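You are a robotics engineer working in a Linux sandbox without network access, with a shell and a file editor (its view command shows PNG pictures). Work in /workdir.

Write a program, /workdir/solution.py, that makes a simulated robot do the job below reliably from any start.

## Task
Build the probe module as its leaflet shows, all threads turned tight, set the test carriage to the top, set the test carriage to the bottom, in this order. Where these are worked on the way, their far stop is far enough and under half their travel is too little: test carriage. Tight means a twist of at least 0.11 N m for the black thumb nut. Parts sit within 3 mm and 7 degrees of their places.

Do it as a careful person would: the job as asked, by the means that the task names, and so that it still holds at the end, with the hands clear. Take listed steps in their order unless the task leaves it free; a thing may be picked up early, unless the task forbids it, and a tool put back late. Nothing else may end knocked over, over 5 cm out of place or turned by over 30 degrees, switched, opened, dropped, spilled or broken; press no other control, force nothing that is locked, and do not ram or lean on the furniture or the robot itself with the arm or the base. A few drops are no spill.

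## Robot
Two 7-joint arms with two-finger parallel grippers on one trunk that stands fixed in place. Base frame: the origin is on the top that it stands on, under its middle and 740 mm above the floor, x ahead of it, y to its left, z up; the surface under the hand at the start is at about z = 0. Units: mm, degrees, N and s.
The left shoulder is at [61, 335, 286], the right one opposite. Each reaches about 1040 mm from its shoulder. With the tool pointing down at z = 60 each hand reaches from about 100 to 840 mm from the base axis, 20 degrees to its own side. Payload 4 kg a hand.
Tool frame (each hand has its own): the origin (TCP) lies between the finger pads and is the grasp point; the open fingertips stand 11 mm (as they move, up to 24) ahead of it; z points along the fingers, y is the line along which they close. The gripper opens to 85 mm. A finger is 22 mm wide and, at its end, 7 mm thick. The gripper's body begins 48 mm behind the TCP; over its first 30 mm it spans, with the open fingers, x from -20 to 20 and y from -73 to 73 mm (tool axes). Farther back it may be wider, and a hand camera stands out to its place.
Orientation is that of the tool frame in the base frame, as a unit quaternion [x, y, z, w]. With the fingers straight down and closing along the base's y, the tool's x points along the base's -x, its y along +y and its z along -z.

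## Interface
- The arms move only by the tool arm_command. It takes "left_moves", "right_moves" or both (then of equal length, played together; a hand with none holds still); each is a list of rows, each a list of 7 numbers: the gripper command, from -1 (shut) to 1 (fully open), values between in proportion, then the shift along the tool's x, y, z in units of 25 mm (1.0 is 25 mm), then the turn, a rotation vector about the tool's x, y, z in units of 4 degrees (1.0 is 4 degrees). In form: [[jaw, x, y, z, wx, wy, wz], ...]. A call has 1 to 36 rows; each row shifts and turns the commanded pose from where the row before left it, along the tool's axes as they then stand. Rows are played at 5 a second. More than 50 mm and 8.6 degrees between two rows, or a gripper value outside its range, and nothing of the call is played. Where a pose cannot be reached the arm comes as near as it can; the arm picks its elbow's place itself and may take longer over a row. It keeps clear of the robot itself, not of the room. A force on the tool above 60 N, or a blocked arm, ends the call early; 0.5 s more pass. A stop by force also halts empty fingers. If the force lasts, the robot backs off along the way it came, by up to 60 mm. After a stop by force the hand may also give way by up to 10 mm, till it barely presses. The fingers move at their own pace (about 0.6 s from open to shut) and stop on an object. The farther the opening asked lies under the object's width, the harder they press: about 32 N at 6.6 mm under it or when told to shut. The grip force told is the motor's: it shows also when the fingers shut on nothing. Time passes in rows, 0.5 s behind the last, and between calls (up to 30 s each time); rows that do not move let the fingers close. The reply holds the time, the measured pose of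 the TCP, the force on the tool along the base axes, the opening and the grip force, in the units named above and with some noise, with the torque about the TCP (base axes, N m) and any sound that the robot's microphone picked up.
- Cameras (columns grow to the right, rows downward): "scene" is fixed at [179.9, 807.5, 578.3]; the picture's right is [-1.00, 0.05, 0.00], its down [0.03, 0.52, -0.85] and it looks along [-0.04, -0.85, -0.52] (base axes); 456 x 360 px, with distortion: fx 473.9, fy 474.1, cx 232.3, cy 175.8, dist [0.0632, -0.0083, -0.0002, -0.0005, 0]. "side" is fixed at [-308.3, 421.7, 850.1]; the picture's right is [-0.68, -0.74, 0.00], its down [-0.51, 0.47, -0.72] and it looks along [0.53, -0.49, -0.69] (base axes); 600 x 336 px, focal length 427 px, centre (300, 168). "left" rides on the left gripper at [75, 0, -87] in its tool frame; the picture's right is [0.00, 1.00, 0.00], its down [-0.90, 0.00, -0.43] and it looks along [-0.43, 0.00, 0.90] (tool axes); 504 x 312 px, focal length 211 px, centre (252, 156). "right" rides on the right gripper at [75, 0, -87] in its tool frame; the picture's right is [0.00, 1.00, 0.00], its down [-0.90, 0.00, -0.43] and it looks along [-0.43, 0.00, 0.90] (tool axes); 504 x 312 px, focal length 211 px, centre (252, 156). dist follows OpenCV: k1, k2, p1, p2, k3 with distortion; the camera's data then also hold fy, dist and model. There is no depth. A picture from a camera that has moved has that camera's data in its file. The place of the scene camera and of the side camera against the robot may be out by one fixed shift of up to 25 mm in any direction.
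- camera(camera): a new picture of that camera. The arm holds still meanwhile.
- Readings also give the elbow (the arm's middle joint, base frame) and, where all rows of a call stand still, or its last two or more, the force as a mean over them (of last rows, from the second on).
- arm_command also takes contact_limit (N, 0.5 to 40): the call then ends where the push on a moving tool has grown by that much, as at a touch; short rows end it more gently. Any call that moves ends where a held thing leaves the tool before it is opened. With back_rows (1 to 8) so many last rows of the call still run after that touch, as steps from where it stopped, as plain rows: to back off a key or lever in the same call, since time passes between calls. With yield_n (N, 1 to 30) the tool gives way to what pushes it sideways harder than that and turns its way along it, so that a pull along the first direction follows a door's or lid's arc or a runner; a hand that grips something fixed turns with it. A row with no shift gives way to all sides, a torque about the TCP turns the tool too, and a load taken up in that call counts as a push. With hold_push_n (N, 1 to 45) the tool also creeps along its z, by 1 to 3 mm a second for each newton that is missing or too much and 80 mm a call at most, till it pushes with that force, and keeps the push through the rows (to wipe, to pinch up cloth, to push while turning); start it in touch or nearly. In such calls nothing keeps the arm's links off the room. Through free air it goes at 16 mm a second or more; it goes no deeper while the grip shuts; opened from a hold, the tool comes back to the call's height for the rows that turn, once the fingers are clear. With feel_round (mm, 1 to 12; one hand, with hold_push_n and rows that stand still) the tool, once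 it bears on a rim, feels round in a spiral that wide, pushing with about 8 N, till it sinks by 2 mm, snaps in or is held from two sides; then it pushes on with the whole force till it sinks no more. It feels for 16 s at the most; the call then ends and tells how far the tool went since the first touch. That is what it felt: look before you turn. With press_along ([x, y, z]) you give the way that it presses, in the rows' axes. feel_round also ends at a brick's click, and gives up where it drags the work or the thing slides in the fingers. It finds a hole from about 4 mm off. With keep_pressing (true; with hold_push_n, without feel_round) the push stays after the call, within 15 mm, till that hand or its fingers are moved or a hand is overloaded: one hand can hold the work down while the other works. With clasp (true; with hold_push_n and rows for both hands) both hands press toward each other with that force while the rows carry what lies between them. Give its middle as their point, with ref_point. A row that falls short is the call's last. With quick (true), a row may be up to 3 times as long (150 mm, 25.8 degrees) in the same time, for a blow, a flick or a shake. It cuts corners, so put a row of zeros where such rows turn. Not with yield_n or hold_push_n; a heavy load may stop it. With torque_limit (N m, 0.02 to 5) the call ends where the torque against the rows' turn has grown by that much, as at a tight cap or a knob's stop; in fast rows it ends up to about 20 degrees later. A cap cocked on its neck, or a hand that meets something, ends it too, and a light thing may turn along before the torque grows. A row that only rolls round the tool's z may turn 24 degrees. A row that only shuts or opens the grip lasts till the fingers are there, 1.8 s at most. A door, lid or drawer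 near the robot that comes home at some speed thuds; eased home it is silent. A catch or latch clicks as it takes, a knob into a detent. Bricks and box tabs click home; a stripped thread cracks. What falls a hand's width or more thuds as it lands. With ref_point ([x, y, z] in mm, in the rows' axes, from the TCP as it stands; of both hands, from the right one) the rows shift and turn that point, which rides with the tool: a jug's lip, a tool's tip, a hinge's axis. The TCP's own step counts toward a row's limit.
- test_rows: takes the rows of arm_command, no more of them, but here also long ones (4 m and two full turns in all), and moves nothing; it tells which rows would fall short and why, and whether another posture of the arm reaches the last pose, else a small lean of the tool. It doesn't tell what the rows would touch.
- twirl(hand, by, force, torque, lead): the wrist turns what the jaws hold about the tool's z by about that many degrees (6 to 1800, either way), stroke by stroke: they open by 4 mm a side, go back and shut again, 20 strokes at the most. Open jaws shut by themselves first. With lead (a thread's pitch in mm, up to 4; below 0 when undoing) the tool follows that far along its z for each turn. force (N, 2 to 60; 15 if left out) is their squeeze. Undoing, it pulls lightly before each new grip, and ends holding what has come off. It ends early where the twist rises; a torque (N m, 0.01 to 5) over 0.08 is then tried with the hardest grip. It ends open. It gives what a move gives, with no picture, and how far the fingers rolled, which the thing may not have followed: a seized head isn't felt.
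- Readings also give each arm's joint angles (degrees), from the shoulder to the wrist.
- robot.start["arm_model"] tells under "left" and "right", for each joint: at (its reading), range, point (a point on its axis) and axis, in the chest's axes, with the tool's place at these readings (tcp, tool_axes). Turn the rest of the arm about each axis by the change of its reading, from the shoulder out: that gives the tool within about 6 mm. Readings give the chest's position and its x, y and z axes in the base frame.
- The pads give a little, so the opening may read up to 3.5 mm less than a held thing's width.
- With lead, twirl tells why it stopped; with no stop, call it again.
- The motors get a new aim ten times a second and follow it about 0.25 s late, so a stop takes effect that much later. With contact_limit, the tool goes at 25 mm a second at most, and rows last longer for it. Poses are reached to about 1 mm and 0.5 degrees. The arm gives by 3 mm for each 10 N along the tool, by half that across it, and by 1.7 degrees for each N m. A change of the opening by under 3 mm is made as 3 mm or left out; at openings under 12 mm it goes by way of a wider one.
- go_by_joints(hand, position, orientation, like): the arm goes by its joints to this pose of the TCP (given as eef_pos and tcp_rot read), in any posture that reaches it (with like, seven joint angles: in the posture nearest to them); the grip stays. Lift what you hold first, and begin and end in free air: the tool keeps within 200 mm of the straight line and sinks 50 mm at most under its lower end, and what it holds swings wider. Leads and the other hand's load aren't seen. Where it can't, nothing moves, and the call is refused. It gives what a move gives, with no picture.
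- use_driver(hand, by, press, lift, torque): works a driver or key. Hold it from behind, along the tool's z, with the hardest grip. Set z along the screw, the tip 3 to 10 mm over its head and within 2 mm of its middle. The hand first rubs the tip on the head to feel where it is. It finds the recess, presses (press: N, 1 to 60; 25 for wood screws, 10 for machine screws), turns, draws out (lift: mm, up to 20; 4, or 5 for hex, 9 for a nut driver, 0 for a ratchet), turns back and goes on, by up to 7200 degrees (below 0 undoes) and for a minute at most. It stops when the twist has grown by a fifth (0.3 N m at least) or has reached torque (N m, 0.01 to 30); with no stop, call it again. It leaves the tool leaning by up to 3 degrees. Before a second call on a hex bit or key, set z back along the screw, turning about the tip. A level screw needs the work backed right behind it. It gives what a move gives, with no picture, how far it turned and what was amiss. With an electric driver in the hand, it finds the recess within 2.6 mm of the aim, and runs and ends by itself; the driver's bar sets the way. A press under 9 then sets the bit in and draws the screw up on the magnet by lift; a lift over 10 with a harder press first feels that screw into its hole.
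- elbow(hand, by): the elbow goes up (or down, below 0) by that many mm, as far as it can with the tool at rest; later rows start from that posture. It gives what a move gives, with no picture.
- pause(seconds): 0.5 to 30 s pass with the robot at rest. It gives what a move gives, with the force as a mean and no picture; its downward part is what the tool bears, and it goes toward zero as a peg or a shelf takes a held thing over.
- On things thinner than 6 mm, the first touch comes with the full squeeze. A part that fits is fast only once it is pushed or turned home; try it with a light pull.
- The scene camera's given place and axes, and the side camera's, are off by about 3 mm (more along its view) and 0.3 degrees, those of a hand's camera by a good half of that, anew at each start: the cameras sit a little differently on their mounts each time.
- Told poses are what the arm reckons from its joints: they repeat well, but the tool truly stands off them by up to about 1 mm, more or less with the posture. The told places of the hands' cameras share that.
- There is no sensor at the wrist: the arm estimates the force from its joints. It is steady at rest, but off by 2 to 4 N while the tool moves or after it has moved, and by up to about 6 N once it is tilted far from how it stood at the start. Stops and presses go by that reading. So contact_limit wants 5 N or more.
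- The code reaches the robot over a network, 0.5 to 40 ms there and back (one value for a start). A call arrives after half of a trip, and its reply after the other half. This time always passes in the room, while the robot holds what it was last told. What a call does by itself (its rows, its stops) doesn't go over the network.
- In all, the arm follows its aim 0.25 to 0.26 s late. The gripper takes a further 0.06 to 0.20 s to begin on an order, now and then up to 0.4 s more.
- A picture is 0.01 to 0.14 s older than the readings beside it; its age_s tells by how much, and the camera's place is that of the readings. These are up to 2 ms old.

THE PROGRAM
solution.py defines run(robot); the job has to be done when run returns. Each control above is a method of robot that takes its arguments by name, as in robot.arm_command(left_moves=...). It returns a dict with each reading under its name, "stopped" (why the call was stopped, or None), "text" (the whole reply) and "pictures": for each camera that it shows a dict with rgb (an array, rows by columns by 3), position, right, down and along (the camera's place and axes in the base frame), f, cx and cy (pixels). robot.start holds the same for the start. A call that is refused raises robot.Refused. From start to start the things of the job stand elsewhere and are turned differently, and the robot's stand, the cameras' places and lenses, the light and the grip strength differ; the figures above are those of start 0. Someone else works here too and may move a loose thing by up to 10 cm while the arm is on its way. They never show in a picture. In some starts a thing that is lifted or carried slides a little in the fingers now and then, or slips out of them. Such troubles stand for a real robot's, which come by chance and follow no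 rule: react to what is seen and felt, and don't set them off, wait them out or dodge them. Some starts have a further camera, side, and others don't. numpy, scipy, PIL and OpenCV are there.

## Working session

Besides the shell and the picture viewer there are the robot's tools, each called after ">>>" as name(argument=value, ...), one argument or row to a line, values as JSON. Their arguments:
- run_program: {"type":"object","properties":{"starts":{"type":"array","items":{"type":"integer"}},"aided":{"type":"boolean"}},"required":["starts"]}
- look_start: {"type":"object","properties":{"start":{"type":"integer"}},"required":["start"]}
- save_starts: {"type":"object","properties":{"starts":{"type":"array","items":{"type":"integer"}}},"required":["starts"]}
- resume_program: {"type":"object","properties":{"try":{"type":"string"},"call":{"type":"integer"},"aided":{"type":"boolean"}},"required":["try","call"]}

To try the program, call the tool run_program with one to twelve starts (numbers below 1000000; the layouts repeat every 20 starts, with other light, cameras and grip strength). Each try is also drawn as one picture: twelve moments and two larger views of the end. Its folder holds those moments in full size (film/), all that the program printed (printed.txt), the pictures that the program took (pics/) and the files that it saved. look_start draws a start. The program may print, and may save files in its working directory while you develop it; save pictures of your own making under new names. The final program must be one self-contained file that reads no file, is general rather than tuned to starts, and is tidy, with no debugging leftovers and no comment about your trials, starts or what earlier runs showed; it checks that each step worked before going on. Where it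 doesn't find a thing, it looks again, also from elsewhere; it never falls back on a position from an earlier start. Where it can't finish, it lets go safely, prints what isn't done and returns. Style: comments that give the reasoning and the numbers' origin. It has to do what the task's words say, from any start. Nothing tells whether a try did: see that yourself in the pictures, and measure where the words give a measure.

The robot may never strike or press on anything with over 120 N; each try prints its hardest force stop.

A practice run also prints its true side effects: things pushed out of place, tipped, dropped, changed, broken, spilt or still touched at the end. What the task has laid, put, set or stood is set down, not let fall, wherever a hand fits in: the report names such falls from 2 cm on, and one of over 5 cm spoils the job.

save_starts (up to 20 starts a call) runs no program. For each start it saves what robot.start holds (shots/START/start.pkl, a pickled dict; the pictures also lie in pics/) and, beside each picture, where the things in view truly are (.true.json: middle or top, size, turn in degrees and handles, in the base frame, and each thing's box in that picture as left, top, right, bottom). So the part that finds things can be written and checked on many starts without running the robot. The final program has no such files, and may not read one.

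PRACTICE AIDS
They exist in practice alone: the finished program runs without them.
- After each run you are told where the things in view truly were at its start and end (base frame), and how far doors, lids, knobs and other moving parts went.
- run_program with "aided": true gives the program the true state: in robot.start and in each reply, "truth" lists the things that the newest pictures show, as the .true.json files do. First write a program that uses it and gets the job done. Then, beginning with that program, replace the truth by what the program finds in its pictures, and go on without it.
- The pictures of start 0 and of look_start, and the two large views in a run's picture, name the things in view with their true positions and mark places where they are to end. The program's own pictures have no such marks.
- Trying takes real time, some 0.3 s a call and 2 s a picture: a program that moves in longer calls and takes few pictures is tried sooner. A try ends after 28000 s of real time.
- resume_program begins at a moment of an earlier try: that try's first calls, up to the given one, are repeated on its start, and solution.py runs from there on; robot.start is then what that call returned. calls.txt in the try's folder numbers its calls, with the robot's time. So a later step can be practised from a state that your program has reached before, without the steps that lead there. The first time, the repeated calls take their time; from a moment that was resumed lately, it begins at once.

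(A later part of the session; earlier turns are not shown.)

```bash
cd /workdir && cat dev/find.py
```

```text
# ----------------------------------------------------------------------------- finding things

# Hue and its leeway in degrees, and the saturation from which it counts; both are taken against the bench's grey.
HUES = {"red": (4, 14, 0.25), "wood": (31, 8, 0.2), "yellow": (36.5, 6, 0.3), "brass": (43.5, 6, 0.3),
        "green": (85, 45, 0.1), "blue": (-138, 25, 0.1), "paper": (27, 35, 0.045)}
# The lightness, against the bench's, at which a grey begins to count, and at which it counts in full.
GREYS = {"black": (0.68, 0.45), "steel": (0.3, 0.55), "white": (1.0, 1.15)}


def ramp(value, none, full):
    return np.clip((value - none) / (full - none), 0, 1)


class Cues:
    """A view read for paints and for level edges, leaving out the pixels that show a known thing."""

    def __init__(self, view, things, floor=0.0):
        self.view = view
        rays = view.rays[1::3, 1::3].reshape(-1, 3)
        spots = view.camera.p + rays * (floor + 8 - view.camera.p[2]) / np.minimum(rays[:, 2:], -0.1)
        bare = (rays[:, 2] < -0.1) & in_sight(view.camera.p, spots, view.own + things)
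        self.bare = cv2.resize(bare.reshape(-1, view.size[0] // 3).astype(np.float32), view.size.tolist())
        grey = np.median(view.rgb[self.bare >= self.bare.max() / 2], axis=0)
        r, g, b = cv2.split(cv2.GaussianBlur(view.rgb, (0, 0), 0.8) / grey)
        self.light, warm, leafy = (r + g + b) / 3, r - (g + b) / 2, 0.866 * (g - b)
        self.hue = np.degrees(np.arctan2(leafy, warm))
        self.saturation = np.hypot(warm, leafy) / (self.light + 0.15)
        self.layers = {}

    def likeness(self, cue, where=...):
        """How much each pixel looks like a paint (0 to 1), or like a level edge with that heading (-1 to 1)."""
        light, saturation = self.light[where], self.saturation[where]
        if cue in HUES:
            hue, leeway, least = HUES[cue]
            return ramp(np.abs(wrap(self.hue[where] - hue)), 1.5 * leeway, leeway / 2) * ramp(saturation, 0.6 * least, 1.3 * least)
        if cue in GREYS:
            return ramp(saturation, 0.25, 0.12) * ramp(light, *GREYS[cue])
        if cue == "odd":
            return np.maximum(ramp(saturation, 0.1, 0.2), ramp(np.abs(light - 1), 0.15, 0.3))
        return self.view.level_grain[where] @ np.float32([np.cos(np.radians(2 * cue)), np.sin(np.radians(2 * cue))])

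    @cached_property
    def crisp(self):
        """The share of sharp edges about each pixel of the bare bench."""
        return cv2.blur(np.linalg.norm(self.view.grain, axis=2) ** 3 * self.bare ** 4, (7, 7))

    def layer(self, cue):
        """The likeness where the bench is bare, and that mask, as one picture."""
        if cue not in self.layers:
            self.layers[cue] = np.dstack([self.likeness(cue) * self.bare, self.bare]).astype(np.float32)
        return self.layers[cue]


def votes(cues, probes, step, size):
    """How well some probes (a point and its cue) are borne out when shifted to each cell of a level grid."""
    total = np.zeros((size[1], size[0], 2), np.float32)
    for picture in cues:
        view = picture.view
        lens = np.array([[view.f, 0, view.centre[0]], [0, view.f, view.centre[1]], [0, 0, 1]]) @ view.camera.R.T
        for point, cue in probes:
            homography = lens @ np.column_stack([step * X, step * Y, point - view.camera.p])
            total += cv2.warpPerspective(picture.layer(cue), homography, size, flags=cv2.WARP_INVERSE_MAP | cv2.INTER_LINEAR)
    return total[..., 0] / (total[..., 1] + 0.4 * len(probes))


def probes_from_above(shape, pose):
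    """The paints that show from above, and two dozen points on the upper level edges with their rough headings."""
    eye = pose.inverse @ (pose.p + 2000 * UP)
    points, ways = shape.outline(eye)
    ways, height = ways @ pose.R.T, (pose @ points)[:, 2] - (pose @ shape.skin)[:, 2].min()
    keep = (shape.hit(eye, points, -0.5).min(1) > 1) & (np.abs(ways[:, 2]) < 0.5) & (height > 0.4 * height.max())
    headings = np.round(np.degrees(np.arctan2(ways[:, 1], ways[:, 0])) / 22.5) % 8 * 22.5
    edges = list(zip(pose @ points[keep], headings[keep]))[::keep.sum() // 24 + 1]
    return [(pose @ point, paint) for point, paint in shape.paints(eye)], edges


def grid_step(shape):
    return 2.5 if shape.radius < 40 else min(shape.radius / 8, 15)


def guesses(cues, shape, rest, yaws, area, count, others):
    """The poses within an area (two corners) at which a shape that rests like this stands out most."""
    step = grid_step(shape)
    size = tuple(int(n) for n in (area[1] - area[0]) / step + 1)
    poses = [Pose([*area[0], 0], turn(UP, yaw)) @ rest for yaw in yaws]
    scores = []
    for pose in poses:
        paints, edges = probes_from_above(shape, pose)
        score = votes(cues, paints, step, size)
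        # Edges are about 3 mm wide in the pictures; a coarser grid would step over them.
        scores.append(np.sqrt(score * np.maximum(votes(cues, edges, step, size), 0)) if step < 3 else score)
    scores = np.array(scores)
    best = scores.max(0)
    best = cv2.GaussianBlur(best, (0, 0), 0.6) - 0.8 * cv2.GaussianBlur(best, (0, 0), 5)
    rows, columns = np.nonzero((best == cv2.dilate(best, np.ones((9, 9)))) & (best > 0.08))
    order = np.argsort(-best[rows, columns])
    peaks = [poses[scores[:, j, i].argmax()].shifted([step * i, step * j, 0]) for j, i in zip(rows[order], columns[order])]
    return [pose for pose in peaks if all(other.distance(pose @ shape.middle) > 0 for other in others)][:count]


def paint_share(thing, cues, others):
    """How far the thing has its own paints, where they show."""
    likeness = []
    for picture in cues:
        found = thing.shape.paints(thing.pose.inverse @ picture.view.camera.p)
        for paint in {paint for _, paint in found}:
            points = thing.pose @ [point for point, its in found if its == paint]
            columns, rows = picture.view.project(points[picture.view.shows(points, others)]).round().astype(int).T
            likeness += picture.likeness(paint, (rows, columns)).tolist()
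    return np.mean(likeness) if likeness else 0.0


def crispness(thing, cues, others):
    """How many sharp edges there are about a thing: over 0.25 for a real one, under 0.2 for a shadow."""
    found = []
    for picture in cues:
        points = thing.pose @ thing.shape.skin
        columns, rows = picture.view.project(points[picture.view.shows(points, others)]).round().astype(int).T
        found += picture.crisp[rows, columns].tolist()
    return np.mean(found) if found else 0.0


def exposure(thing, view, others):
    """The share of a thing that a view shows."""
    return view.shows(thing.pose @ thing.shape.skin, others).mean()


def framed(thing, view):
    """The share of a thing that lies within a picture's borders."""
    return view.inside(view.project(thing.pose @ thing.shape.skin)).mean()


def shows_plainly(view, thing, others):
    """Whether a view would leave no doubt about a thing: it is near, hardly hidden, and not seen edge-on."""
    pixels = cv2.contourArea(cv2.convexHull(view.project(thing.pose @ thing.shape.skin).astype(np.float32)))
    return np.linalg.norm(view.camera.p - thing.middle) < 290 and pixels > 150 and exposure(thing, view, others) > 0.7


def appraise(thing, cues, others, search, swing):
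    """Fits a thing to the six pictures that show it best, and scores (up to 1) how well edges and paints bear it out."""
    shown = np.array([exposure(thing, picture.view, others) for picture in cues])
    worth = shown / [np.linalg.norm(picture.view.camera.p - thing.middle) for picture in cues]
    cues = [cues[i] for i in np.argsort(-worth)[:6] if shown[i]]
    views = [picture.view.suited_to(thing) for picture in cues]
    # A thing that stands has its height from the bench; one that lies may be propped up a little.
    spread = [4, 4, *([0.7, 3, 3] if 20 < thing.pose.tilt < 160 else [0.01] * 3), 5 if swing else 0.01]
    thing.pose = refine(thing, views, others, spread, search=search, swing=swing)
    if search > 10:
        thing.pose = refine(thing, views, others, spread, search=search / 3, swing=swing / 3)
    outline = match(thing, views, others)[0] * evenness(thing, views, others)
    return outline * (0.3 + 0.7 * paint_share(thing, cues, others)) * ramp(shown.max(), -0.2, 0.5)


def square(middle, half):
    return np.asarray(middle)[:2] + [[-half], [half]]


def support(point, things):
    """The height of the low thing, if any, that a part stands on at this point: the holder or the column's foot."""
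    above, below = np.array([*point[:2], 30.0]), np.array([[*point[:2], 0.0]])
    share = min(thing.shape.hit(thing.pose.inverse @ above, thing.pose.inverse @ below).min() for thing in things)
    return 30 * max(0.0, 1 - share)


# Scores: a hint is worth a closer look; a part that is seen plainly from nearby scores more than SURE.
HINT, LIKELY, SURE = 0.17, 0.32, 0.42
REACHED = np.array([[-30.0, -480.0], [680.0, 480.0]])    # the part of the bench that the hands reach


class Bench:
    """What is known to be on the bench."""

    def __init__(self, robot_things):
        self.fixed = list(robot_things)
        self.stand = self.carriage = None
        self.seated = []
        self.sightings = []

    def find_stand(self, views):
        """Finds the test stand and the leaflets; tells whether the stand was found."""
        def best(shape, yaws, area, others):
            cues = [Cues(view, others) for view in views]
            found = [Thing(shape, pose) for pose in guesses(cues, shape, Pose(), yaws, area, 3, others)]
            found = [(appraise(thing, cues, others, 30, 12), thing) for thing in found]
            note('big',[(round(float(s),2),t.pose.p.round().tolist(),round(t.pose.yaw,1)) for s,t in found])  #dbg
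            found = [(score, thing) for score, thing in found if all(other.distance(thing.middle) > 20 for other in others if other.shape is shape)]
            score, thing = max(found, key=lambda pair: pair[0], default=(0, None))
            return thing if score > LIKELY else None

        stand = best(STAND, np.arange(0, 360.0, 15), REACHED, self.fixed)
        if stand:
            self.stand = Pose(stand.pose.p * [1, 1, 0], turn(UP, stand.pose.yaw))
            self.carriage = Thing(CARRIAGE, self.stand)
            self.fixed += [Thing(COLUMN, self.stand), Thing(WALL, self.stand)]
            # Leaflets face the robot, and stand partly out of its reach.
            while leaflet := best(LEAFLET, np.arange(-45, 46.0, 15), REACHED * [1.1, 1.55], self.steady):
                self.fixed.append(leaflet)
        return bool(stand)

    @property
    def steady(self):
        return self.fixed + [self.carriage] + self.seated

    @property
    def raised(self):
        return self.carriage.pose.p[2]

    def move_carriage(self, pose):
        change, self.carriage.pose = pose @ self.carriage.pose.inverse, pose
        for part in self.seated:
            part.pose = change @ part.pose

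    def by_carriage(self, part):
        """Whether a part is so near the carriage's track that raising the carriage gives a hand more room."""
        return CARRIAGE.distance(self.stand.inverse @ part.middle) < 90

    def wanted(self, kind):
        """How many of a kind are yet to be built in."""
        return sum(step[0] is kind for step in STEPS) - sum(part.kind is kind for part in self.seated) + (kind is HOLDER)

    @property
    def loose(self):
        """The sightings that are believed, best first: none where a better one is, and spare ones only where likely."""
        chosen, ranked = [], sorted(self.sightings, key=lambda part: -part.score)
        for spare in (False, True):
            for part in ranked:
                needed = part.kind is STRANGER or sum(other.kind is part.kind for other in chosen) < self.wanted(part.kind)
                if (needed or spare and part.score > LIKELY) and not any(map(part.overlaps, chosen)):
                    chosen.append(part)
        return chosen

    def things(self, *but):
        return [thing for thing in self.steady + self.loose if thing not in but]

    def best(self, kind):
        return next((part for part in self.loose if part.kind is kind), None)

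    def update(self, views, area, sought=None):
        """Reads some views for what stands within an area, in place of what was thought to stand where they show."""
        others, before = self.steady, self.loose

        def in_view(part):
            screens = others + [other for other in before if not other.overlaps(part)]
            within = (area[0] < part.middle[:2]).all() and (part.middle[:2] < area[1]).all()
            return within and any(framed(part, view) > 0.9 and exposure(part, view, screens) > 0.45 for view in views)

        stale = [part for part in self.sightings if in_view(part)]
        self.sightings = [part for part in self.sightings if part not in stale]
        # The large things go first, since they hide the small ones.
        for kinds in ([HOLDER, COVER], [BUSH, PLUNGER, SPRING, BOARD, MOTOR, WHEEL, TUBE, NUT, STRANGER]):
            cues = [Cues(view, others) for view in views]
            for kind in [kind for kind in kinds if self.wanted(kind) or kind is STRANGER]:
                self.weigh([Part(kind, part.pose, part.score) for part in stale if part.kind is kind], cues, others)
                for tipped in (0, *kind.rests):
                    likely = sum(part.kind is kind and part.score > LIKELY for part in self.sightings)
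                    if not tipped or kind is sought or likely < self.wanted(kind):
                        self.weigh(self.proposals(kind, tipped, cues, area, others), cues, others)
            others = others + [part for part in self.loose if part.kind in kinds and part.score > LIKELY]

    def confirm(self, part, views):
        """Fits a part to close views; tells whether it is still there in the last, and no other kind fits better."""
        cues, others = [Cues(view, self.steady) for view in views], self.things(part)
        score = appraise(part, cues, others, 3, 3 if part.lying or part.kind.period else 0)
        foot = Pose([*part.middle[:2], (part.pose @ part.shape.skin)[:, 2].min()])
        rivals = [appraise(Part(kind, foot), cues, others, 5, 0) for kind in (BUSH, PLUNGER, SPRING, WHEEL, TUBE, NUT)
                  if kind is not part.kind and self.wanted(kind)]
        note('  near',round(score,2),np.round(rivals,2),match(part, views[-1:], others),part.middle.round(1),round(part.pose.tilt,1),round(part.pose.yaw,1),true(part.kind.name,part.middle))  #dbg
        still_there = match(part, [views[-1].suited_to(part)], others)[0] >= score * exposure(part, views[-1], others) / 2
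        return still_there and score * self.credit(part) > max([LIKELY, *rivals])

    def credit(self, part):
        """Next door has look-alikes, which score up to 0.45; what is seen there has to do better than they."""
        return 0.65 if (self.stand.inverse @ part.middle)[1] > NEXT_DOOR else 1.0

    def proposals(self, kind, tipped, cues, area, others):
        if kind is BOARD and not tipped:
            # On edge it shows too little to be searched for, and stands only in its holder.
            return [Part(kind, holder.pose) for holder in others if holder.shape is HOLDER.shape]
        yaws = np.arange(0, 360 if tipped % 180 else kind.period or 1, 15.0)
        count = (40 if kind is STRANGER else 8) if len(cues) > 2 else (8 if kind is STRANGER else 3)
        poses = guesses(cues, kind.shape, resting(kind, tipped), yaws, area, count, others)
        # One of our parts can only have been stood next door, and at most 100 mm in.
        border = np.inf if kind is STRANGER else NEXT_DOOR + 100 * (not tipped)
        return [Part(kind, pose.shifted(support(pose @ kind.shape.middle, others) * UP))
                for pose in poses if (self.stand.inverse @ pose.p)[1] < border]

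    def weigh(self, parts, cues, others):
        """Keeps those of these parts, newly proposed or seen before, that the pictures bear out."""
        for part in parts:
            plain = any(shows_plainly(picture.view, part, others) for picture in cues)
            if part.kind is STRANGER:
                # It just loses to any part that may be in its place.
                part.score = SURE if plain else HINT
                keep = paint_share(part, cues, others) > 0.65 and crispness(part, cues, others) > 0.22
            else:
                before = part.pose
                score = appraise(part, cues, others, 2 * grid_step(part.shape), 12 if part.lying or part.kind.period else 0)
                score *= self.credit(part) * max(framed(part, picture.view) for picture in cues)
                keep = score > (HINT if not plain else LIKELY if part.score > SURE else SURE)
                # Lying, a round part is much like any small block; upside down, much like itself.
                score *= 0.8 if part.lying else 0.93 if part.pose.tilt > 90 else 1
                if max(score,part.score)>.25 and len(cues)<3: note('     seen',part.kind.name,part.middle.round(1),round(part.pose.tilt),round(part.pose.yaw),round(score,2),round(part.score,2),plain)  #dbg
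                # A poor view does not overrule a good one.
                if not plain and score < 0.75 * part.score:
                    part.pose = before
                part.score = max(score, 0.92 * part.score)
            rivals = [other for other in self.sightings if other.kind is part.kind and other.overlaps(part)]
            if keep and all(part.score > other.score for other in rivals):
                self.sightings = [other for other in self.sightings if other not in rivals] + [part]
```

```bash
cd /workdir && cat dev/arm.py
```

```text
# ----------------------------------------------------------------------------- the arms

GIVE = 0.3    # mm that the arm gives for each newton along the tool


class Trouble(Exception):
    """A step did not go as planned."""


class Dropped(Trouble):
    """The hand has lost what it held."""


class Blocked(Trouble):
    """No way was found to do something, and nothing has been moved."""


class Lost(Trouble):
    """A part is nowhere to be seen, so trying again is no use."""


class Link:
    """The robot and its latest readings."""

    def __init__(self, robot):
        self.robot, self.start, self.readings = robot, robot.start, robot.start

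    def call(self, control, **arguments):
        try:
            self.readings = getattr(self.robot, control)(**arguments)
        except self.robot.Refused as refusal:
            raise Trouble(f"{control} was refused: {refusal}") from None
        return self.readings["stopped"]


class Arm:
    """One arm with its hand and camera."""

    FAST = (45, 8)    # mm and degrees a row, just under the controller's limit

    def __init__(self, link, name):
        self.link, self.name = link, name
        start = link.start
        self.chain = Chain(start["arm_model"][name], np.array(start["chest position"], float))
        self.side = np.sign(self.chain.shoulder[1])
        self.asked = 85.0    # the opening last asked for
        self.part = self.grip = None    # what the hand holds, and its pose in the tool frame
        self.busy = False    # whether it is out over the bench
        self.aim = self.pose    # the pose last commanded, which rows count from
        picture = start["pictures"][name]
        self.nominal = self.pose.inverse @ self.told(picture)
        self.mount = camera_mount([picture], self.nominal)

    def reading(self, what):
        return np.array(self.link.readings[f"{self.name}_{what}"], float)

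    @property
    def pose(self):
        return Pose(self.reading("eef_pos"), Rotation.from_quat(self.reading("tcp_rot")).as_matrix())

    @property
    def joints(self):
        return self.reading("joint angles")

    @property
    def force(self):
        return self.reading("wrist_force")

    @property
    def opening(self):
        return float(self.reading("gripper_width"))

    @property
    def hand(self):
        return gripper(int(np.clip(round(self.opening), 0, 85)))

    @staticmethod
    def told(picture):
        axes = np.array([picture["right"], picture["down"], picture["along"]]).T
        return Pose(picture["position"], Rotation.from_matrix(axes).as_matrix())

    @property
    def load(self):
        """What the hand holds, in the tool frame."""
        return self.part and Thing(self.part.shape, self.grip)

    def look(self):
        picture = self.link.robot.camera(camera=self.name)["pictures"][self.name]
        tool = self.told(picture) @ self.nominal.inverse
        view = View(picture, tool @ self.mount, [Thing(self.hand, tool)])
        view.tool = tool
        return view

    def play(self, poses, rest=1, **options):
        """One row to each pose, then rows that stand still, so that the readings after them are settled."""
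        jaw, rows = self.asked / 42.5 - 1, []
        for pose in poses:
            step = self.aim.inverse @ pose
            twist = Rotation.from_matrix(step.R).as_rotvec(degrees=True)
            rows.append([jaw, *(step.p / 25).round(6).tolist(), *(twist / 4).round(6).tolist()])
            self.aim = pose
        rows += [[jaw, 0, 0, 0, 0, 0, 0]] * rest
        for first in range(0, len(rows), 36):
            stopped = self.call("arm_command", **{f"{self.name}_moves": rows[first:first + 36]}, **options)
            if stopped:
                return stopped
        return None

    def call(self, control, **arguments):
        stopped = self.link.call(control, **arguments)
        if stopped:
            self.aim = self.pose
        if stopped and self.part and "left the tool" in stopped:
            raise Dropped(f"the {self.part.kind.name} slipped out of the fingers")
        return stopped

    def slide(self, *stations, pace=FAST):
        """Goes straight from station to station through free air."""
        for _ in range(2):
            poses = [self.aim]
            for station in stations:
                poses += poses[-1].way_to(station, *pace)
            stopped = self.play(poses[1:])
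            if stopped:
                raise Trouble(f"the {self.name} arm was stopped: {stopped}")
            if np.linalg.norm(self.pose.p - self.aim.p) < 2:
                return
            # After a push, the pose that rows count from is not exactly known; in free air it is the measured one.
            note('   resync',(self.pose.p-self.aim.p).round(1))  #dbg
            self.aim, stations = self.pose, stations[-1:]
        if np.linalg.norm(self.pose.p - stations[-1].p) > 5:
            raise Trouble(f"the {self.name} arm fell short")

    def feel_to(self, *legs, limit=8):
        """Goes along legs (a pose, and mm a row to there) till it touches something; tells whether it did."""
        poses = [self.aim]
        for station, step in legs:
            poses += poses[-1].way_to(station, step, 8)
        return bool(self.play(poses[1:], contact_limit=limit))

    def press(self, force, rows=5, **options):
        """Pushes straight down with this force."""
        if self.pose.tilt < 178:
            options["press_along"] = (-UP @ self.aim.R).tolist()
        self.play([], rest=rows, hold_push_n=force, **options)
        self.aim = self.pose.shifted(-GIVE * max(self.force[2], 0) * UP)

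    def ease(self):
        """Takes all strain off, so that the hand does not spring when it opens: it is told to be where it is."""
        before = self.pose, self.force  #dbg
        self.go(self.pose, self.joints)
        self.play([])
        note('  ease',(self.pose.p-before[0].p).round(1),before[1],self.force)  #dbg

    def go(self, pose, posture):
        stopped = self.call("go_by_joints", hand=self.name, position=pose.p.tolist(),
                            orientation=Rotation.from_matrix(pose.R).as_quat().tolist(), like=posture.tolist())
        if stopped:
            raise Trouble(f"the {self.name} arm was stopped: {stopped}")
        self.aim = pose

    def swing(self, goal):
        """Goes to a posture by the joints; a long way in pieces, since the tool may not leave the straight line by much."""
        postures = np.linspace(self.joints, goal, int(np.abs(goal - self.joints)[:6].max() / 70) + 2)[1:]
        for posture, p, R in zip(postures, *self.chain.forward(postures)[:2]):
            self.go(Pose(p, R), posture)

    def set_opening(self, opening):
        self.asked = float(opening)
        return self.play([], rest=2)

    def limbs(self, postures):
        """Balls of about LIMB mm along the upper arm, the forearm and the wrist, for each posture."""
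        tcp, tool, points, _ = self.chain.forward(postures)
        corners = [points[:, 1], points[:, 3], points[:, 5], tcp - 190 * tool[:, :, 2]]
        shares = [np.linspace(0.4, 1, 6), np.linspace(0.15, 1, 7), np.linspace(0.25, 1, 4)]
        return np.concatenate([a[:, None] + t[:, None] * (b - a)[:, None] for a, b, t in zip(corners, corners[1:], shares)], 1)

    def as_things(self):
        """The arm as it stands, for the other one to keep clear of."""
        balls = self.limbs(self.joints)[0]
        limbs = Shape([rod(50, z - 45, z + 45, at=(x, y)) for x, y, z in balls], 100)
        return [Thing(limbs, Pose()), Thing(self.hand, self.pose)]


# ----------------------------------------------------------------------------- planning moves

LIMB = np.repeat([50.0, 46.0, 40.0], [6, 7, 4])
SPARE = 15.0    # the gap that is kept on the way from place to place
ROOM = 8.0    # and at the places where such a way begins or ends
LOOSE_TOP = 52.0    # loose things are up to 61 mm high and may have been moved anywhere; with SPARE, the hand passes over them all
PARKED = np.array([0.0, -10, 0, 65, 0, 105, 140])    # high up before the shoulder, clear of the other arm's work
SWIVELS = np.arange(-75.0, 76, 15)    # of the elbow about the line from shoulder to wrist; 0 is elbow up


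def limb_gaps(arm, postures, things):
    balls = arm.limbs(postures)
    gap = balls[..., 2].copy()
    for thing in things:
        if thing.shape.radius > 40:
            gap = np.minimum(gap, thing.distance(balls))
    return (gap - LIMB).min(1)


def reach(arm, routes, things, start=None):
    """For each route (a list of tool poses), the posture to begin it in, and a cost in seconds; inf where there is none.

    Rows keep the elbow near its swivel, so a route is checked with one swivel throughout.
    """
    count, stations = len(routes), len(routes[0])
    p = np.repeat([pose.p for route in routes for pose in route], len(SWIVELS), 0)
    R = np.repeat([pose.R for route in routes for pose in route], len(SWIVELS), 0)
    q, error = arm.chain.postures(p, R, np.tile(SWIVELS, count * stations))
    slack = np.minimum(q - arm.chain.range[:, 0], arm.chain.range[:, 1] - q).min(1)
    good = (error < 2) & (slack > 4) & (q[:, 3] > 20)
    gap = np.zeros(len(q))
    if good.any():
        gap[good] = limb_gaps(arm, q[good], things)
    strain = np.where(good & (gap > 8), 0.4 * np.maximum(15 - slack, 0) + 0.15 * np.maximum(30 - gap, 0), np.inf)
    q = q.reshape(count, stations, len(SWIVELS), 7)
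    cost = strain.reshape(q.shape[:3]).max(1) + np.abs(SWIVELS) / 30
    cost[(np.abs(np.diff(q, axis=1)) > 50).any((1, 3))] = np.inf
    cost += np.abs(q[:, 0] - (arm.joints if start is None else start)).max(-1) / 40
    best = cost.argmin(1)
    return q[np.arange(count), 0, best], cost[np.arange(count), best]


def hand_gaps(shape, poses, things, load=None, floor=0.0):
    """The gap between the hand (and a `load` in its frame) and the floor or the nearest thing, at each tool pose."""
    gap = np.minimum(clearance(shape, poses, things), [(pose @ shape.skin)[:, 2].min() - floor for pose in poses])
    if load:
        gap = np.minimum(gap, hand_gaps(load.shape, [pose @ load.pose for pose in poses], things, floor=floor))
    return gap


def gaps(arm, postures, things):
    """The gap between the arm, with its hand and load, and the nearest thing, in each posture."""
    tools = [Pose(p, R) for p, R in zip(*arm.chain.forward(postures)[:2])]
    return np.minimum(hand_gaps(arm.hand, tools, things, arm.load, LOOSE_TOP), limb_gaps(arm, postures, things))


def way_is_clear(arm, a, b, things):
    """Whether the arm passes from one posture to another, all joints moving evenly, with SPARE mm to spare."""
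    postures = np.linspace(a, b, int(np.abs(b - a).max() / 3) + 3)
    gap, height = gaps(arm, postures, things), arm.chain.forward(postures)[0][:, 2]
    # An end that is nearer than that to something is left or reached without coming nearer still.
    steps = 0.5 * np.arange(len(gap))
    wanted = np.minimum(SPARE, np.minimum(gap[0] + steps, gap[-1] + steps[::-1]) - 1)
    return bool((gap >= wanted).all() and height.min() > min(height[0], height[-1]) - 40)


def travel(arm, goal, things):
    """Takes the arm to a posture: directly, or else by the shortest clear way through postures scattered above the line."""
    start = arm.joints
    if not way_is_clear(arm, start, goal, things):
        random = np.random.default_rng(0)
        seeds = start + np.clip(random.uniform(-0.5, 1.5, (60, 1)), 0, 1) * (goal - start)
        tcp, tool = arm.chain.forward(seeds)[:2]
        shifts = random.uniform([-150, -150, 40], [100, 150, 280], (60, 3)) * random.uniform(0.3, 1, (60, 1))
        spares, _ = arm.chain.settle(seeds, tcp + shifts, tool, rounds=8)
        spares = np.vstack([spares, PARKED, [*PARKED[:6], start[6]], [*PARKED[:6], goal[6]]])
        spares = np.clip(spares, arm.chain.range[:, 0] + 4, arm.chain.range[:, 1] - 4)
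        nodes = np.vstack([start, goal, spares[gaps(arm, spares, things) > SPARE]])
        # A stop on the way takes as long as 25 degrees of swing.
        lengths = cdist(nodes, nodes, "chebyshev") + 0.2 * cdist(nodes, nodes) + 25
        lengths[0, 1] = lengths[1, 0] = np.inf
        clear = lru_cache(None)(lambda i, j: way_is_clear(arm, nodes[i], nodes[j], things))
        while True:
            before = dijkstra(lengths, indices=1, return_predecessors=True)[1]
            if before[0] < 0:
                raise Trouble(f"there is no clear way for the {arm.name} arm")
            way = [0]
            while way[-1] != 1:
                way.append(before[way[-1]])
            blocked = next(((i, j) for i, j in zip(way, way[1:]) if not clear(i, j)), None)
            if not blocked:
                break
            lengths[blocked] = lengths[blocked[::-1]] = np.inf
        for i in way[1:-1]:
            arm.swing(nodes[i])
    arm.swing(goal)



# A way of doing something: its cost in seconds, the tool poses that it passes, and the opening of the fingers meanwhile.
Option = namedtuple("Option", "cost route opening")
Plan = namedtuple("Plan", "cost route opening arm posture")
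TIGHT = 0.8    # the least gap that the hand may be planned to pass with


def along(route):
    return route[:1] + [pose for a, b in zip(route, route[1:]) for pose in a.way_to(b, 15, 10)]


def cheapest(options, arms, things, further=lambda arm, option: 0.0):
    """The cheapest option that one of the arms can follow with its hand clear, or None; `further` tells further costs."""
    best, worthwhile = None, np.inf
    options = sorted(options, key=lambda option: option.cost)
    for first in range(0, len(options), 48):
        batch = []
        for opening in {option.opening for option in options[first:first + 48]}:
            alike = [option for option in options[first:first + 48] if option.opening == opening and option.cost < worthwhile]
            if alike:
                batch += compress(alike, hand_gaps(gripper(opening), [option.route[-1] for option in alike], things) > TIGHT)
        plans = []
        for arm in arms if batch else ():
            postures, costs = reach(arm, [option.route for option in batch], things)
            plans += [(option, Plan(option.cost + cost + 3 * (not arm.busy), option.route, option.opening, arm, posture))
                      for option, posture, cost in zip(batch, postures, costs) if np.isfinite(cost)]
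        for option, plan in sorted(plans, key=lambda pair: pair[1].cost):
            if best and plan.cost >= best.cost or option.cost >= worthwhile:
                continue
            hand, poses = gripper(plan.opening), along(plan.route)
            gap = clearance(hand, poses, things)
            if gap.min() > TIGHT and gap[0] > ROOM and hand_gaps(hand, poses, []).min() > TIGHT:
                cost = plan.cost + np.interp(gap.min(), [0, 3, 7], [12, 3, 0]) + further(plan.arm, plan)
                if cost < (best.cost if best else np.inf):
                    # A dearer option is not likely to save more than half of what this one costs in getting there.
                    best, worthwhile = plan._replace(cost=cost), (option.cost + cost) / 2
    return best
```

```bash
cd /workdir && cat dev/models.py dev/see.py
```

```text
# ----------------------------------------------------------------------------- what there is
# All sizes were measured on the things themselves, in close pictures from the hand cameras.

# The test stand's frame has its origin on the bench under the middle of the carriage's plate, x toward the column.
PLATE, STUD_TOP, STUD_X = 55.0, 132.0, 49.0
HOLE_X, SLOT_X, POCKET_X = -24.4, -3.2, 21.0
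HANDLE = np.array([84.0, -58.0, 51.0])
TRAVEL = 150.0
NEXT_DOOR = 280.0    # from this y on, beyond a line of tape, lies somebody else's kit

CARRIAGE = Shape([
    box(-64, 64, -31, 31, 45, PLATE),
    box(SLOT_X - 4.1, SLOT_X + 4.1, -21.2, 21.2, PLATE, 64, well=(1.3, 18.4)),
    box(POCKET_X - 17.4, POCKET_X + 17.4, -17.4, 17.4, PLATE, 61.5, well=(14.4, 14.4)),
    rod(3.1, PLATE, STUD_TOP, at=(-STUD_X, 0)),
    rod(3.1, PLATE, STUD_TOP, at=(STUD_X, 0)),
    box(64, 112.4, -20.3, 20.3, 45, 54),
    box(112.4, 133.7, -39.5, 39.5, 45, 103, "black"),
    rod(7.7, 33.8, 77.3, "red", at=HANDLE[[0, 2]], axes=turn(X, 90)),
], 2.5, marks=[(ring(7.15, PLATE, 1.5)[0] + HOLE_X * X, ring(7.15, PLATE, 1.5)[1])])

COLUMN = Shape([
    box(95.5, 170, -60, 60, 0, 9.6, "black"),
    box(141, 158, -25, 25, 9.6, 275, "black"),
    box(112.4, 163.5, -42, 42, 275, 283.5, "black"),
    rod(5, 9.6, 275, at=(125, 28)),
    rod(5, 9.6, 275, at=(125, -28)),
], 4)

STAND = Shape(CARRIAGE.solids + COLUMN.solids, 4)

# The stand is bolted to its bench, half a metre from the wall that the bench ends at.
WALL = Shape([box(-700, 600, -600, -500, 0, 1200)], 400)

# A card that leans back by 30 degrees from its foot.
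LEAFLET = Shape([box(0, 2, -210, 210, 0, 306, "paper", axes=turn(Y, 30))], 8)

# What the robot itself has on the bench, in the base frame: the mast with its bracket, and the arms' feet.
MAST = Shape([rod(54, 0, 70), box(-80, 72, -54, 54, 70, 104), box(-300, 10, -35, 35, 104, 900)], 15)
ARM_FOOT = Shape([rod(56, -290, 55)], 15)

# A part's frame has its origin in the middle of its underside and is turned as the stand's is once it is in place.
# The fingers close along its y axis, on the first solid of its shape.
#   period: the turn that leaves it the same (0 for a round one)
#   rests: the other ways it can lie on the bench, as degrees by which it is tipped about its y axis
#   low: how far down the fingertips may go, so that they stay clear of the plate when it is home
#   seat, mouth: the height of its origin when home, and when it first meets what takes it
#   push: the force that brings it home, in N
Kind = namedtuple("Kind", "name shape period rests low seat mouth push", defaults=[(), 0, 0, 0, 0])

BUSH = Kind("guide bush", Shape([rod(10.8, 10, 20, "brass", bore=4.4), rod(6.7, 0, 10, "brass")]),
            0, (90, 180), 12, PLATE - 10, PLATE, 15)
PLUNGER = Kind("plunger", Shape([rod(8.8, 34.3, 44.3, "red"), rod(3.9, 0, 34.3), rod(3.4, 44.3, 56)]),
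               0, (84,), 36, PLATE - 24.3, PLATE + 10, 6)
SPRING = Kind("spring", Shape([rod(6.1, 0, 34, "blue")], 1.0, mesh=6),
              0, (90,), 10, PLATE + 20, PLATE + 32, 5)
BOARD = Kind("sensor board", Shape([box(-0.8, 0.8, -18, 18, 0, 40, "green"), box(-2, 2, -6, 6, 19, 31, "black")]),
             360, (90,), 19, PLATE, 64, 15)
MOTOR = Kind("motor", Shape([box(-13.4, 13.4, -13.4, 13.4, 5.5, 24, "black"), box(-13.6, 13.6, -13.6, 13.6, 24, 30, "steel"),
                             box(-13.6, 13.6, -13.6, 13.6, 0, 5.5), rod(2.5, 30, 42)]),
             90, (90,), 13, PLATE, 61.5, 12)
WHEEL = Kind("encoder wheel", Shape([rod(10.5, 0, 11.5, "yellow", bore=2.7)]),
             0, (90,), 2.5, PLATE + 33, PLATE + 42, 28)
TUBE = Kind("spacer tube", Shape([rod(7.45, 0, 58, "steel", bore=3.75)]),
            0, (90,), 34, PLATE, STUD_TOP, 6)
COVER = Kind("cover", Shape([box(-62, 62, -28, 28, 0, 60.7, "white")], 2.5,
                            [(ring(3.7, 60.7, 1)[0] + x * X, ring(3.7, 60.7, 1)[1]) for x in (-STUD_X, STUD_X)]),
             180, (), 38, PLATE, STUD_TOP - 58, 8)
# A nut slides 10 mm down its stud before the thread takes; turning then brings it onto the cover.
NUT = Kind("thumb nut", Shape([rod(9.7, 0, 14, "black", bore=3.2)]),
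           0, (90,), 3, STUD_TOP - 10, STUD_TOP, 5)
NUT_TIGHT, THREAD_PITCH = PLATE + 60.7, 1.0

# The wooden holder's frame is that of the sensor board that stands in it.
HOLDER = Kind("holder", Shape([
    box(-96, -60, -18, 18, 0, 24, "wood"),
    box(-60, -7.7, -18, 18, 0, 5.3, "wood"),
    box(-7.7, 7.7, -25, 25, 0, 14, "wood", well=(2.4, 19.9)),
], 2.5, marks=[(ring(4.9, 24, 1.5)[0] - 78 * X, ring(4.9, 24, 1.5)[1])]), 360, (), 5)

# Whatever else stands about, such as the small modules of the kit next door.
STRANGER = Kind("other thing", Shape([rod(14, 0, 28, "odd")], 3), 0)

# The leaflet's steps 2 to 10: each part, and how far along the plate it goes.
STEPS = [(BUSH, HOLE_X), (PLUNGER, HOLE_X), (SPRING, HOLE_X), (BOARD, SLOT_X), (MOTOR, POCKET_X), (WHEEL, POCKET_X),
         (TUBE, STUD_X), (TUBE, -STUD_X), (COVER, 0.0), (NUT, STUD_X), (NUT, -STUD_X)]


def width(kind):
    return 2 * kind.shape.solids[0].half[1]


def resting(kind, tipped=0):
    """The pose of a part that rests on the bench at the origin, tipped by so many degrees."""
    pose = Pose(R=turn(Y, float(tipped)))
    middle = pose @ kind.shape.middle
    return pose.shifted([-middle[0] * bool(tipped), 0, -(pose @ kind.shape.skin)[:, 2].min()])


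class Part(Thing):
    """A part, or a sighting of one with its score."""

    def __init__(self, kind, pose, score=0.0):
        super().__init__(kind.shape, pose)
        self.kind, self.score = kind, score

    @property
    def lying(self):
        return 20 < self.pose.tilt < 160

    def overlaps(self, other):
        """Whether the two cannot both be there."""
        apart = np.linalg.norm(self.middle - other.middle)
        if apart < 10 or np.linalg.norm(self.pose @ self.shape.centre[0] - other.pose @ other.shape.centre[0]) < 10:
            return True
        return apart < 70 and min(self.distance(other.middle), other.distance(self.middle)) < 3


def fingertip(opening):
    """How far the fingertips stand ahead of the TCP: the fingers swing on links of 57.5 mm."""
    return np.sqrt(57.5 ** 2 - (opening / 2 - 5.7) ** 2) - 33


@lru_cache(None)
def gripper(opening):
    """The hand in the tool frame: pads, knuckles and linkage, then the body, its plug, the camera and the wrist's camera."""
    h, t = opening / 2, fingertip(opening)
    solids = []
    for side in (1, -1):
        solids += [box(-11, 11, side * h, side * (h + 7), t - 37.5, t),
                   box(-9, 9, side * (h + 7), side * (h + 13), t - 40, t - 15),
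                   box(-20, 20, side * (h + 1), side * (h + 16), -60, t - 37),
                   box(-14, 14, side * (h + 16), side * (h + 32), -70, t - 42)]
    wide = max(63, h + 32)
    solids += [box(-20, 20, -wide, wide, -100, -48), rod(38, -190, -100), box(-55, -30, -17, 17, -116, -80),
               box(65, 98, -12, 12, -112, -80), box(38, 65, -8, 8, -126, -98), box(38, 81, -45, 45, -163, -135)]
    return Shape(solids, 6)


# ----------------------------------------------------------------------------- seeing

def finger_edges():
    """The sharp edges of the wide-open fingers and of the palm, in the tool frame."""
    lines = [((11, 44, 7.6), (11, 49, 7.6)), ((-9, 42.85, 11.15), (7, 42.85, 11.2)), ((-11, 42.85, -24), (-11, 42.85, 8)),
             ((11, 44.2, -24), (11, 44.15, 7)), ((11, 49.4, -24), (11, 49.4, 0)), ((11, 45, -26.45), (11, 49, -26.45)),
             ((12, 8.5, -49.6), (12, 14.5, -49.6)), ((12, 1.5, -51.25), (12, 6.5, -49.9))]
    return joined([stroke(np.multiply(a, [1, side, 1]), np.multiply(b, [1, side, 1]), 1.2) for a, b in lines for side in (1, -1)])


def in_sight(eye, points, things):
    """Which points can be seen from an eye past these things."""
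    seen = np.ones(len(points), bool)
    if things and len(points):
        middles = np.array([thing.middle for thing in things]) - eye
        along = np.maximum(middles @ unit(points - eye).T, 0)
        passing = (middles ** 2).sum(1)[:, None] - along ** 2
        for thing, near in zip(things, passing < np.square([[thing.shape.radius + 2] for thing in things])):
            near &= seen
            if near.any():
                back = thing.pose.inverse
                seen[near] = thing.shape.hit(back @ eye, back @ points[near], 0.7).min(1) > 1
    return seen


Edges = namedtuple("Edges", "points pixels normals")


class View:
    """A picture, the true place of the camera that took it, and the hand that shows in it."""

    def __init__(self, picture, camera, own=()):
        self.picture, self.camera, self.own = picture, camera, list(own)
        self.rgb, self.f = np.asarray(picture["rgb"], np.float32), picture["f"]
        self.centre = np.array([picture["cx"], picture["cy"]]) - 0.5    # the told centre counts from the pixels' corner
        self.size = np.array(self.rgb.shape[1::-1])
        self.filled = {}

    def suited_to(self, thing):
        """The view in which a thing shows as one body: the bright gaps between a spring's coils are filled."""
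        radius = min(round(thing.shape.mesh / 2 * self.f / np.linalg.norm(thing.middle - self.camera.p)), 6)
        if radius and radius not in self.filled:
            rgb = cv2.morphologyEx(self.rgb, cv2.MORPH_OPEN, cv2.getStructuringElement(cv2.MORPH_ELLIPSE, (2 * radius + 1,) * 2))
            self.filled[radius] = View({**self.picture, "rgb": rgb}, self.camera, self.own)
        return self.filled.get(radius, self)

    def project(self, points):
        local = (points - self.camera.p) @ self.camera.R
        return local[..., :2] / np.maximum(local[..., 2:], 1) * self.f + self.centre

    def inside(self, pixels):
        return ((pixels > 3) & (pixels < self.size - 4)).all(-1)

    def shows(self, points, others=()):
        """Which points lie in the picture with neither the hand nor one of the other things before them."""
        seen = self.inside(self.project(points))
        seen[seen] = in_sight(self.camera.p, points[seen], [*self.own, *others])
        return seen

    def edges(self, points, ways):
        """Edge points in the picture; those of edges that point at the camera are left out."""
        pixels = self.project(points)
        along = self.project(points + 0.1 * ways) - pixels
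        keep = np.linalg.norm(along, axis=1) * np.linalg.norm(points - self.camera.p, axis=1) > 0.03 * self.f
        return Edges(points[keep], pixels[keep], unit(along[keep])[:, ::-1] * [1, -1])

    def outline(self, thing, others=()):
        eye = thing.pose.inverse @ self.camera.p
        points, ways = thing.shape.outline(eye)
        seen = thing.shape.hit(eye, points).min(1) > 1
        points, ways = thing.pose @ points[seen], ways[seen] @ thing.pose.R.T
        seen = self.shows(points, others)
        return self.edges(points[seen], ways[seen])

    @cached_property
    def gradient(self):
        smooth = cv2.GaussianBlur(self.rgb, (0, 0), 0.6)
        return cv2.Scharr(smooth, -1, 1, 0) / 32, cv2.Scharr(smooth, -1, 0, 1) / 32

    @cached_property
    def faint(self):
        """The gradient below which an edge is not told from grain and soft shadows: three times the usual one."""
        gx, gy = self.gradient
        return float(np.sqrt(9 * np.median((gx * gx + gy * gy).sum(2)) + 4))

    @cached_property
    def grain(self):
        """The edge direction at each pixel as (cos, sin) of twice its angle, fading where the edge is faint."""
        gx, gy = self.gradient
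        xx, yy, xy = (gx * gx).sum(2), (gy * gy).sum(2), (gx * gy).sum(2)
        return np.dstack([xx - yy, 2 * xy]) / (xx + yy + self.faint ** 2)[..., None]

    @cached_property
    def rays(self):
        """The sight line of each pixel, in the base frame."""
        pixels = (np.dstack(np.meshgrid(*map(np.arange, self.size))) - self.centre) / self.f
        return (pixels @ self.camera.R[:, :2].T + self.camera.z).astype(np.float32)

    @cached_property
    def level_grain(self):
        """The same for the heading that each pixel's edge has in the room if it is a level one."""
        across = np.arctan2(self.grain[..., 1], self.grain[..., 0]) / 2
        along = np.dstack([-np.sin(across), np.cos(across)]) @ self.camera.R[:, :2].T
        level = along * self.rays[..., 2:] - self.rays * along[..., 2:]
        twice = 2 * np.arctan2(level[..., 1], level[..., 0])
        return (np.dstack([np.cos(twice), np.sin(twice)]) * np.linalg.norm(self.grain, axis=2, keepdims=True)).astype(np.float32)

    def agreement(self, edges, shifts):
        """For each shift of a thing, how well (-1 to 1) each of its edge points lies on an edge of its own direction."""
        nx, ny = edges.normals.T
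        found = sample(self.grain, self.project(edges.points + shifts[:, None]))
        return found[..., 0] * (nx * nx - ny * ny) + found[..., 1] * 2 * nx * ny

    def offsets(self, edges, reach):
        """How far along its normal each point has to go to the picture's nearest edge, and how sure that edge is."""
        steps = np.arange(-reach - 0.5, reach + 0.6, 0.25)
        where = edges.pixels[:, None] + steps[:, None] * edges.normals[:, None]
        gx, gy = (sample(g, where, cv2.INTER_CUBIC) for g in self.gradient)
        nx, ny = edges.normals.T[..., None, None]
        across, along = np.linalg.norm(gx * nx + gy * ny, axis=2), np.linalg.norm(gx * ny - gy * nx, axis=2)
        middle = across[:, 2:-2]
        peak = (middle >= across[:, 1:-3]) & (middle > across[:, 3:-1]) & (middle > 2 * along[:, 2:-2])
        merit = peak * np.sqrt(middle) * np.exp(-(steps[2:-2] / reach) ** 2)
        best = merit.argmax(1) + 2
        before, top, after = (across[np.arange(len(best)), best + k] for k in (-2, 0, 2))
        between = np.clip((before - after) / 2 / np.minimum(before - 2 * top + after, -1e-6), -1, 1)
        return steps[best] + between / 2, (merit.max(1) > 0) * top ** 2 / (top ** 2 + 4 * self.faint ** 2)


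def sample(image, pixels, how=cv2.INTER_LINEAR):
    return cv2.remap(image, pixels.astype(np.float32), None, how)


def fit(pose, edges_at, views, spread, axes=np.eye(3), reaches=(3, 2, 1.5, 1.5)):
    """Moves a pose till the edges that `edges_at(pose, view)` gives lie on the pictures' edges.

    `spread` is how far off the pose may be: mm along the `axes`, then degrees about them.
    """
    prior = np.diag(1 / np.square(spread, dtype=float))
    step = np.zeros(6)
    fitted = pose
    for reach in reaches:
        normal, pull = prior.copy(), -prior @ step
        for view in views:
            edges = edges_at(fitted, view)
            if len(edges.points) < 4:
                continue
            offset, sure = view.offsets(edges, reach)
            # An edge is good to 0.3 px, and some four neighbouring points share their error.
            weight = sure / (1 + (offset / (0.3 * reach)) ** 2) ** 2 / (4 * 0.3 ** 2)
            local = view.camera.inverse @ edges.points
            slope = np.column_stack([edges.normals, -(edges.normals * local[:, :2]).sum(1) / local[:, 2]])
            slope = slope * view.f / local[:, 2:] @ view.camera.R.T
            jacobian = np.hstack([slope @ axes, np.radians(np.cross(edges.points - fitted.p, slope) @ axes)])
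            normal += jacobian.T @ (jacobian * weight[:, None])
            pull += jacobian.T @ (weight * offset)
        step += np.linalg.solve(normal, pull)
        fitted = Pose(pose.p + axes @ step[:3], turn(axes @ step[3:], 1) @ pose.R)
    return fitted


def camera_mount(pictures, nominal):
    """Where a hand's camera truly sits on the tool, from where the open fingers show in its pictures."""
    points, ways = finger_edges()
    points, ways = nominal.inverse @ points, ways @ nominal.R
    views = [View(picture, Pose()) for picture in pictures]
    # The mount is off by about 1 mm across the view, 2 mm along it and 0.1 degrees.
    shifts = lattice(np.arange(-4, 4.1, 0.5), np.arange(-4, 4.1, 0.5), np.arange(-7, 7.1))
    score = sum(view.agreement(view.edges(points, ways), shifts).mean(1) for view in views)
    seen = fit(Pose(shifts[score.argmax()]), lambda pose, view: view.edges(pose @ points, ways), views,
               [1, 1, 2, 0.1, 0.1, 0.1])
    return nominal @ seen.inverse


def match(thing, views, others=(), shifts=np.zeros((1, 3))):
    """For each shift of a thing, the share of its outline that the pictures bear out; a mere glimpse counts for less."""
    total, count = np.zeros(len(shifts)), 0
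    for view in views:
        edges = view.outline(thing, others)
        n = len(edges.points)
        if n:
            every = n // 60 + 1 if len(shifts) > 1 else 1
            total += n * view.agreement(Edges(*(column[::every] for column in edges)), shifts).mean(1)
            count += n
    return total / max(count, 50)


def evenness(thing, views, others):
    """1 if a thing's outline is borne out in every direction, down to 0 if not: two parallel lines do not make a tube."""
    directions = turn(UP, np.arange(0, 180.0, 45))[:, :2, 0]
    worst = usual = 0.0
    for view in views:
        edges = view.outline(thing, others)
        if len(edges.points):
            borne = view.agreement(edges, np.zeros((1, 3)))[0]
            weights = (directions @ edges.normals.T) ** 4
            worst += len(borne) * ((weights @ borne + 3 * borne.mean()) / (weights.sum(1) + 3)).min()
            usual += borne.sum()
    # A real thing's worst direction is borne out about three quarters as well as its usual one.
    return np.sqrt(np.clip(worst / max(0.75 * usual, 1), 0, 1))


def refine(thing, views, others, spread, axes=np.eye(3), search=4.0, swing=0.0):
    """The thing's pose by these pictures, looked for within `search` mm and `swing` degrees of its present one."""
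    step = max(0.8, search / 6)
    shifts = lattice(*[np.arange(-search, search + 0.1, step) if s > 1 else [0] for s in spread[:3]]) @ axes.T
    turns = int(np.radians(swing) * thing.shape.radius / step / 1.5)
    tries = []
    for yaw in np.arange(-turns, turns + 1) * swing / max(turns, 1):
        turned = turn(axes[:, 2], yaw) @ thing.pose.R
        pose = Pose(thing.middle - turned @ thing.shape.middle, turned)
        scores = match(Thing(thing.shape, pose), views, others, shifts) - 1e-4 * (np.linalg.norm(shifts, axis=1) + abs(yaw))
        tries.append((scores.max(), pose.shifted(shifts[scores.argmax()])))
    start = max(tries, key=lambda t: t[0])[1]
    return fit(start, lambda pose, view: view.outline(Thing(thing.shape, pose), others), views, spread, axes)
```

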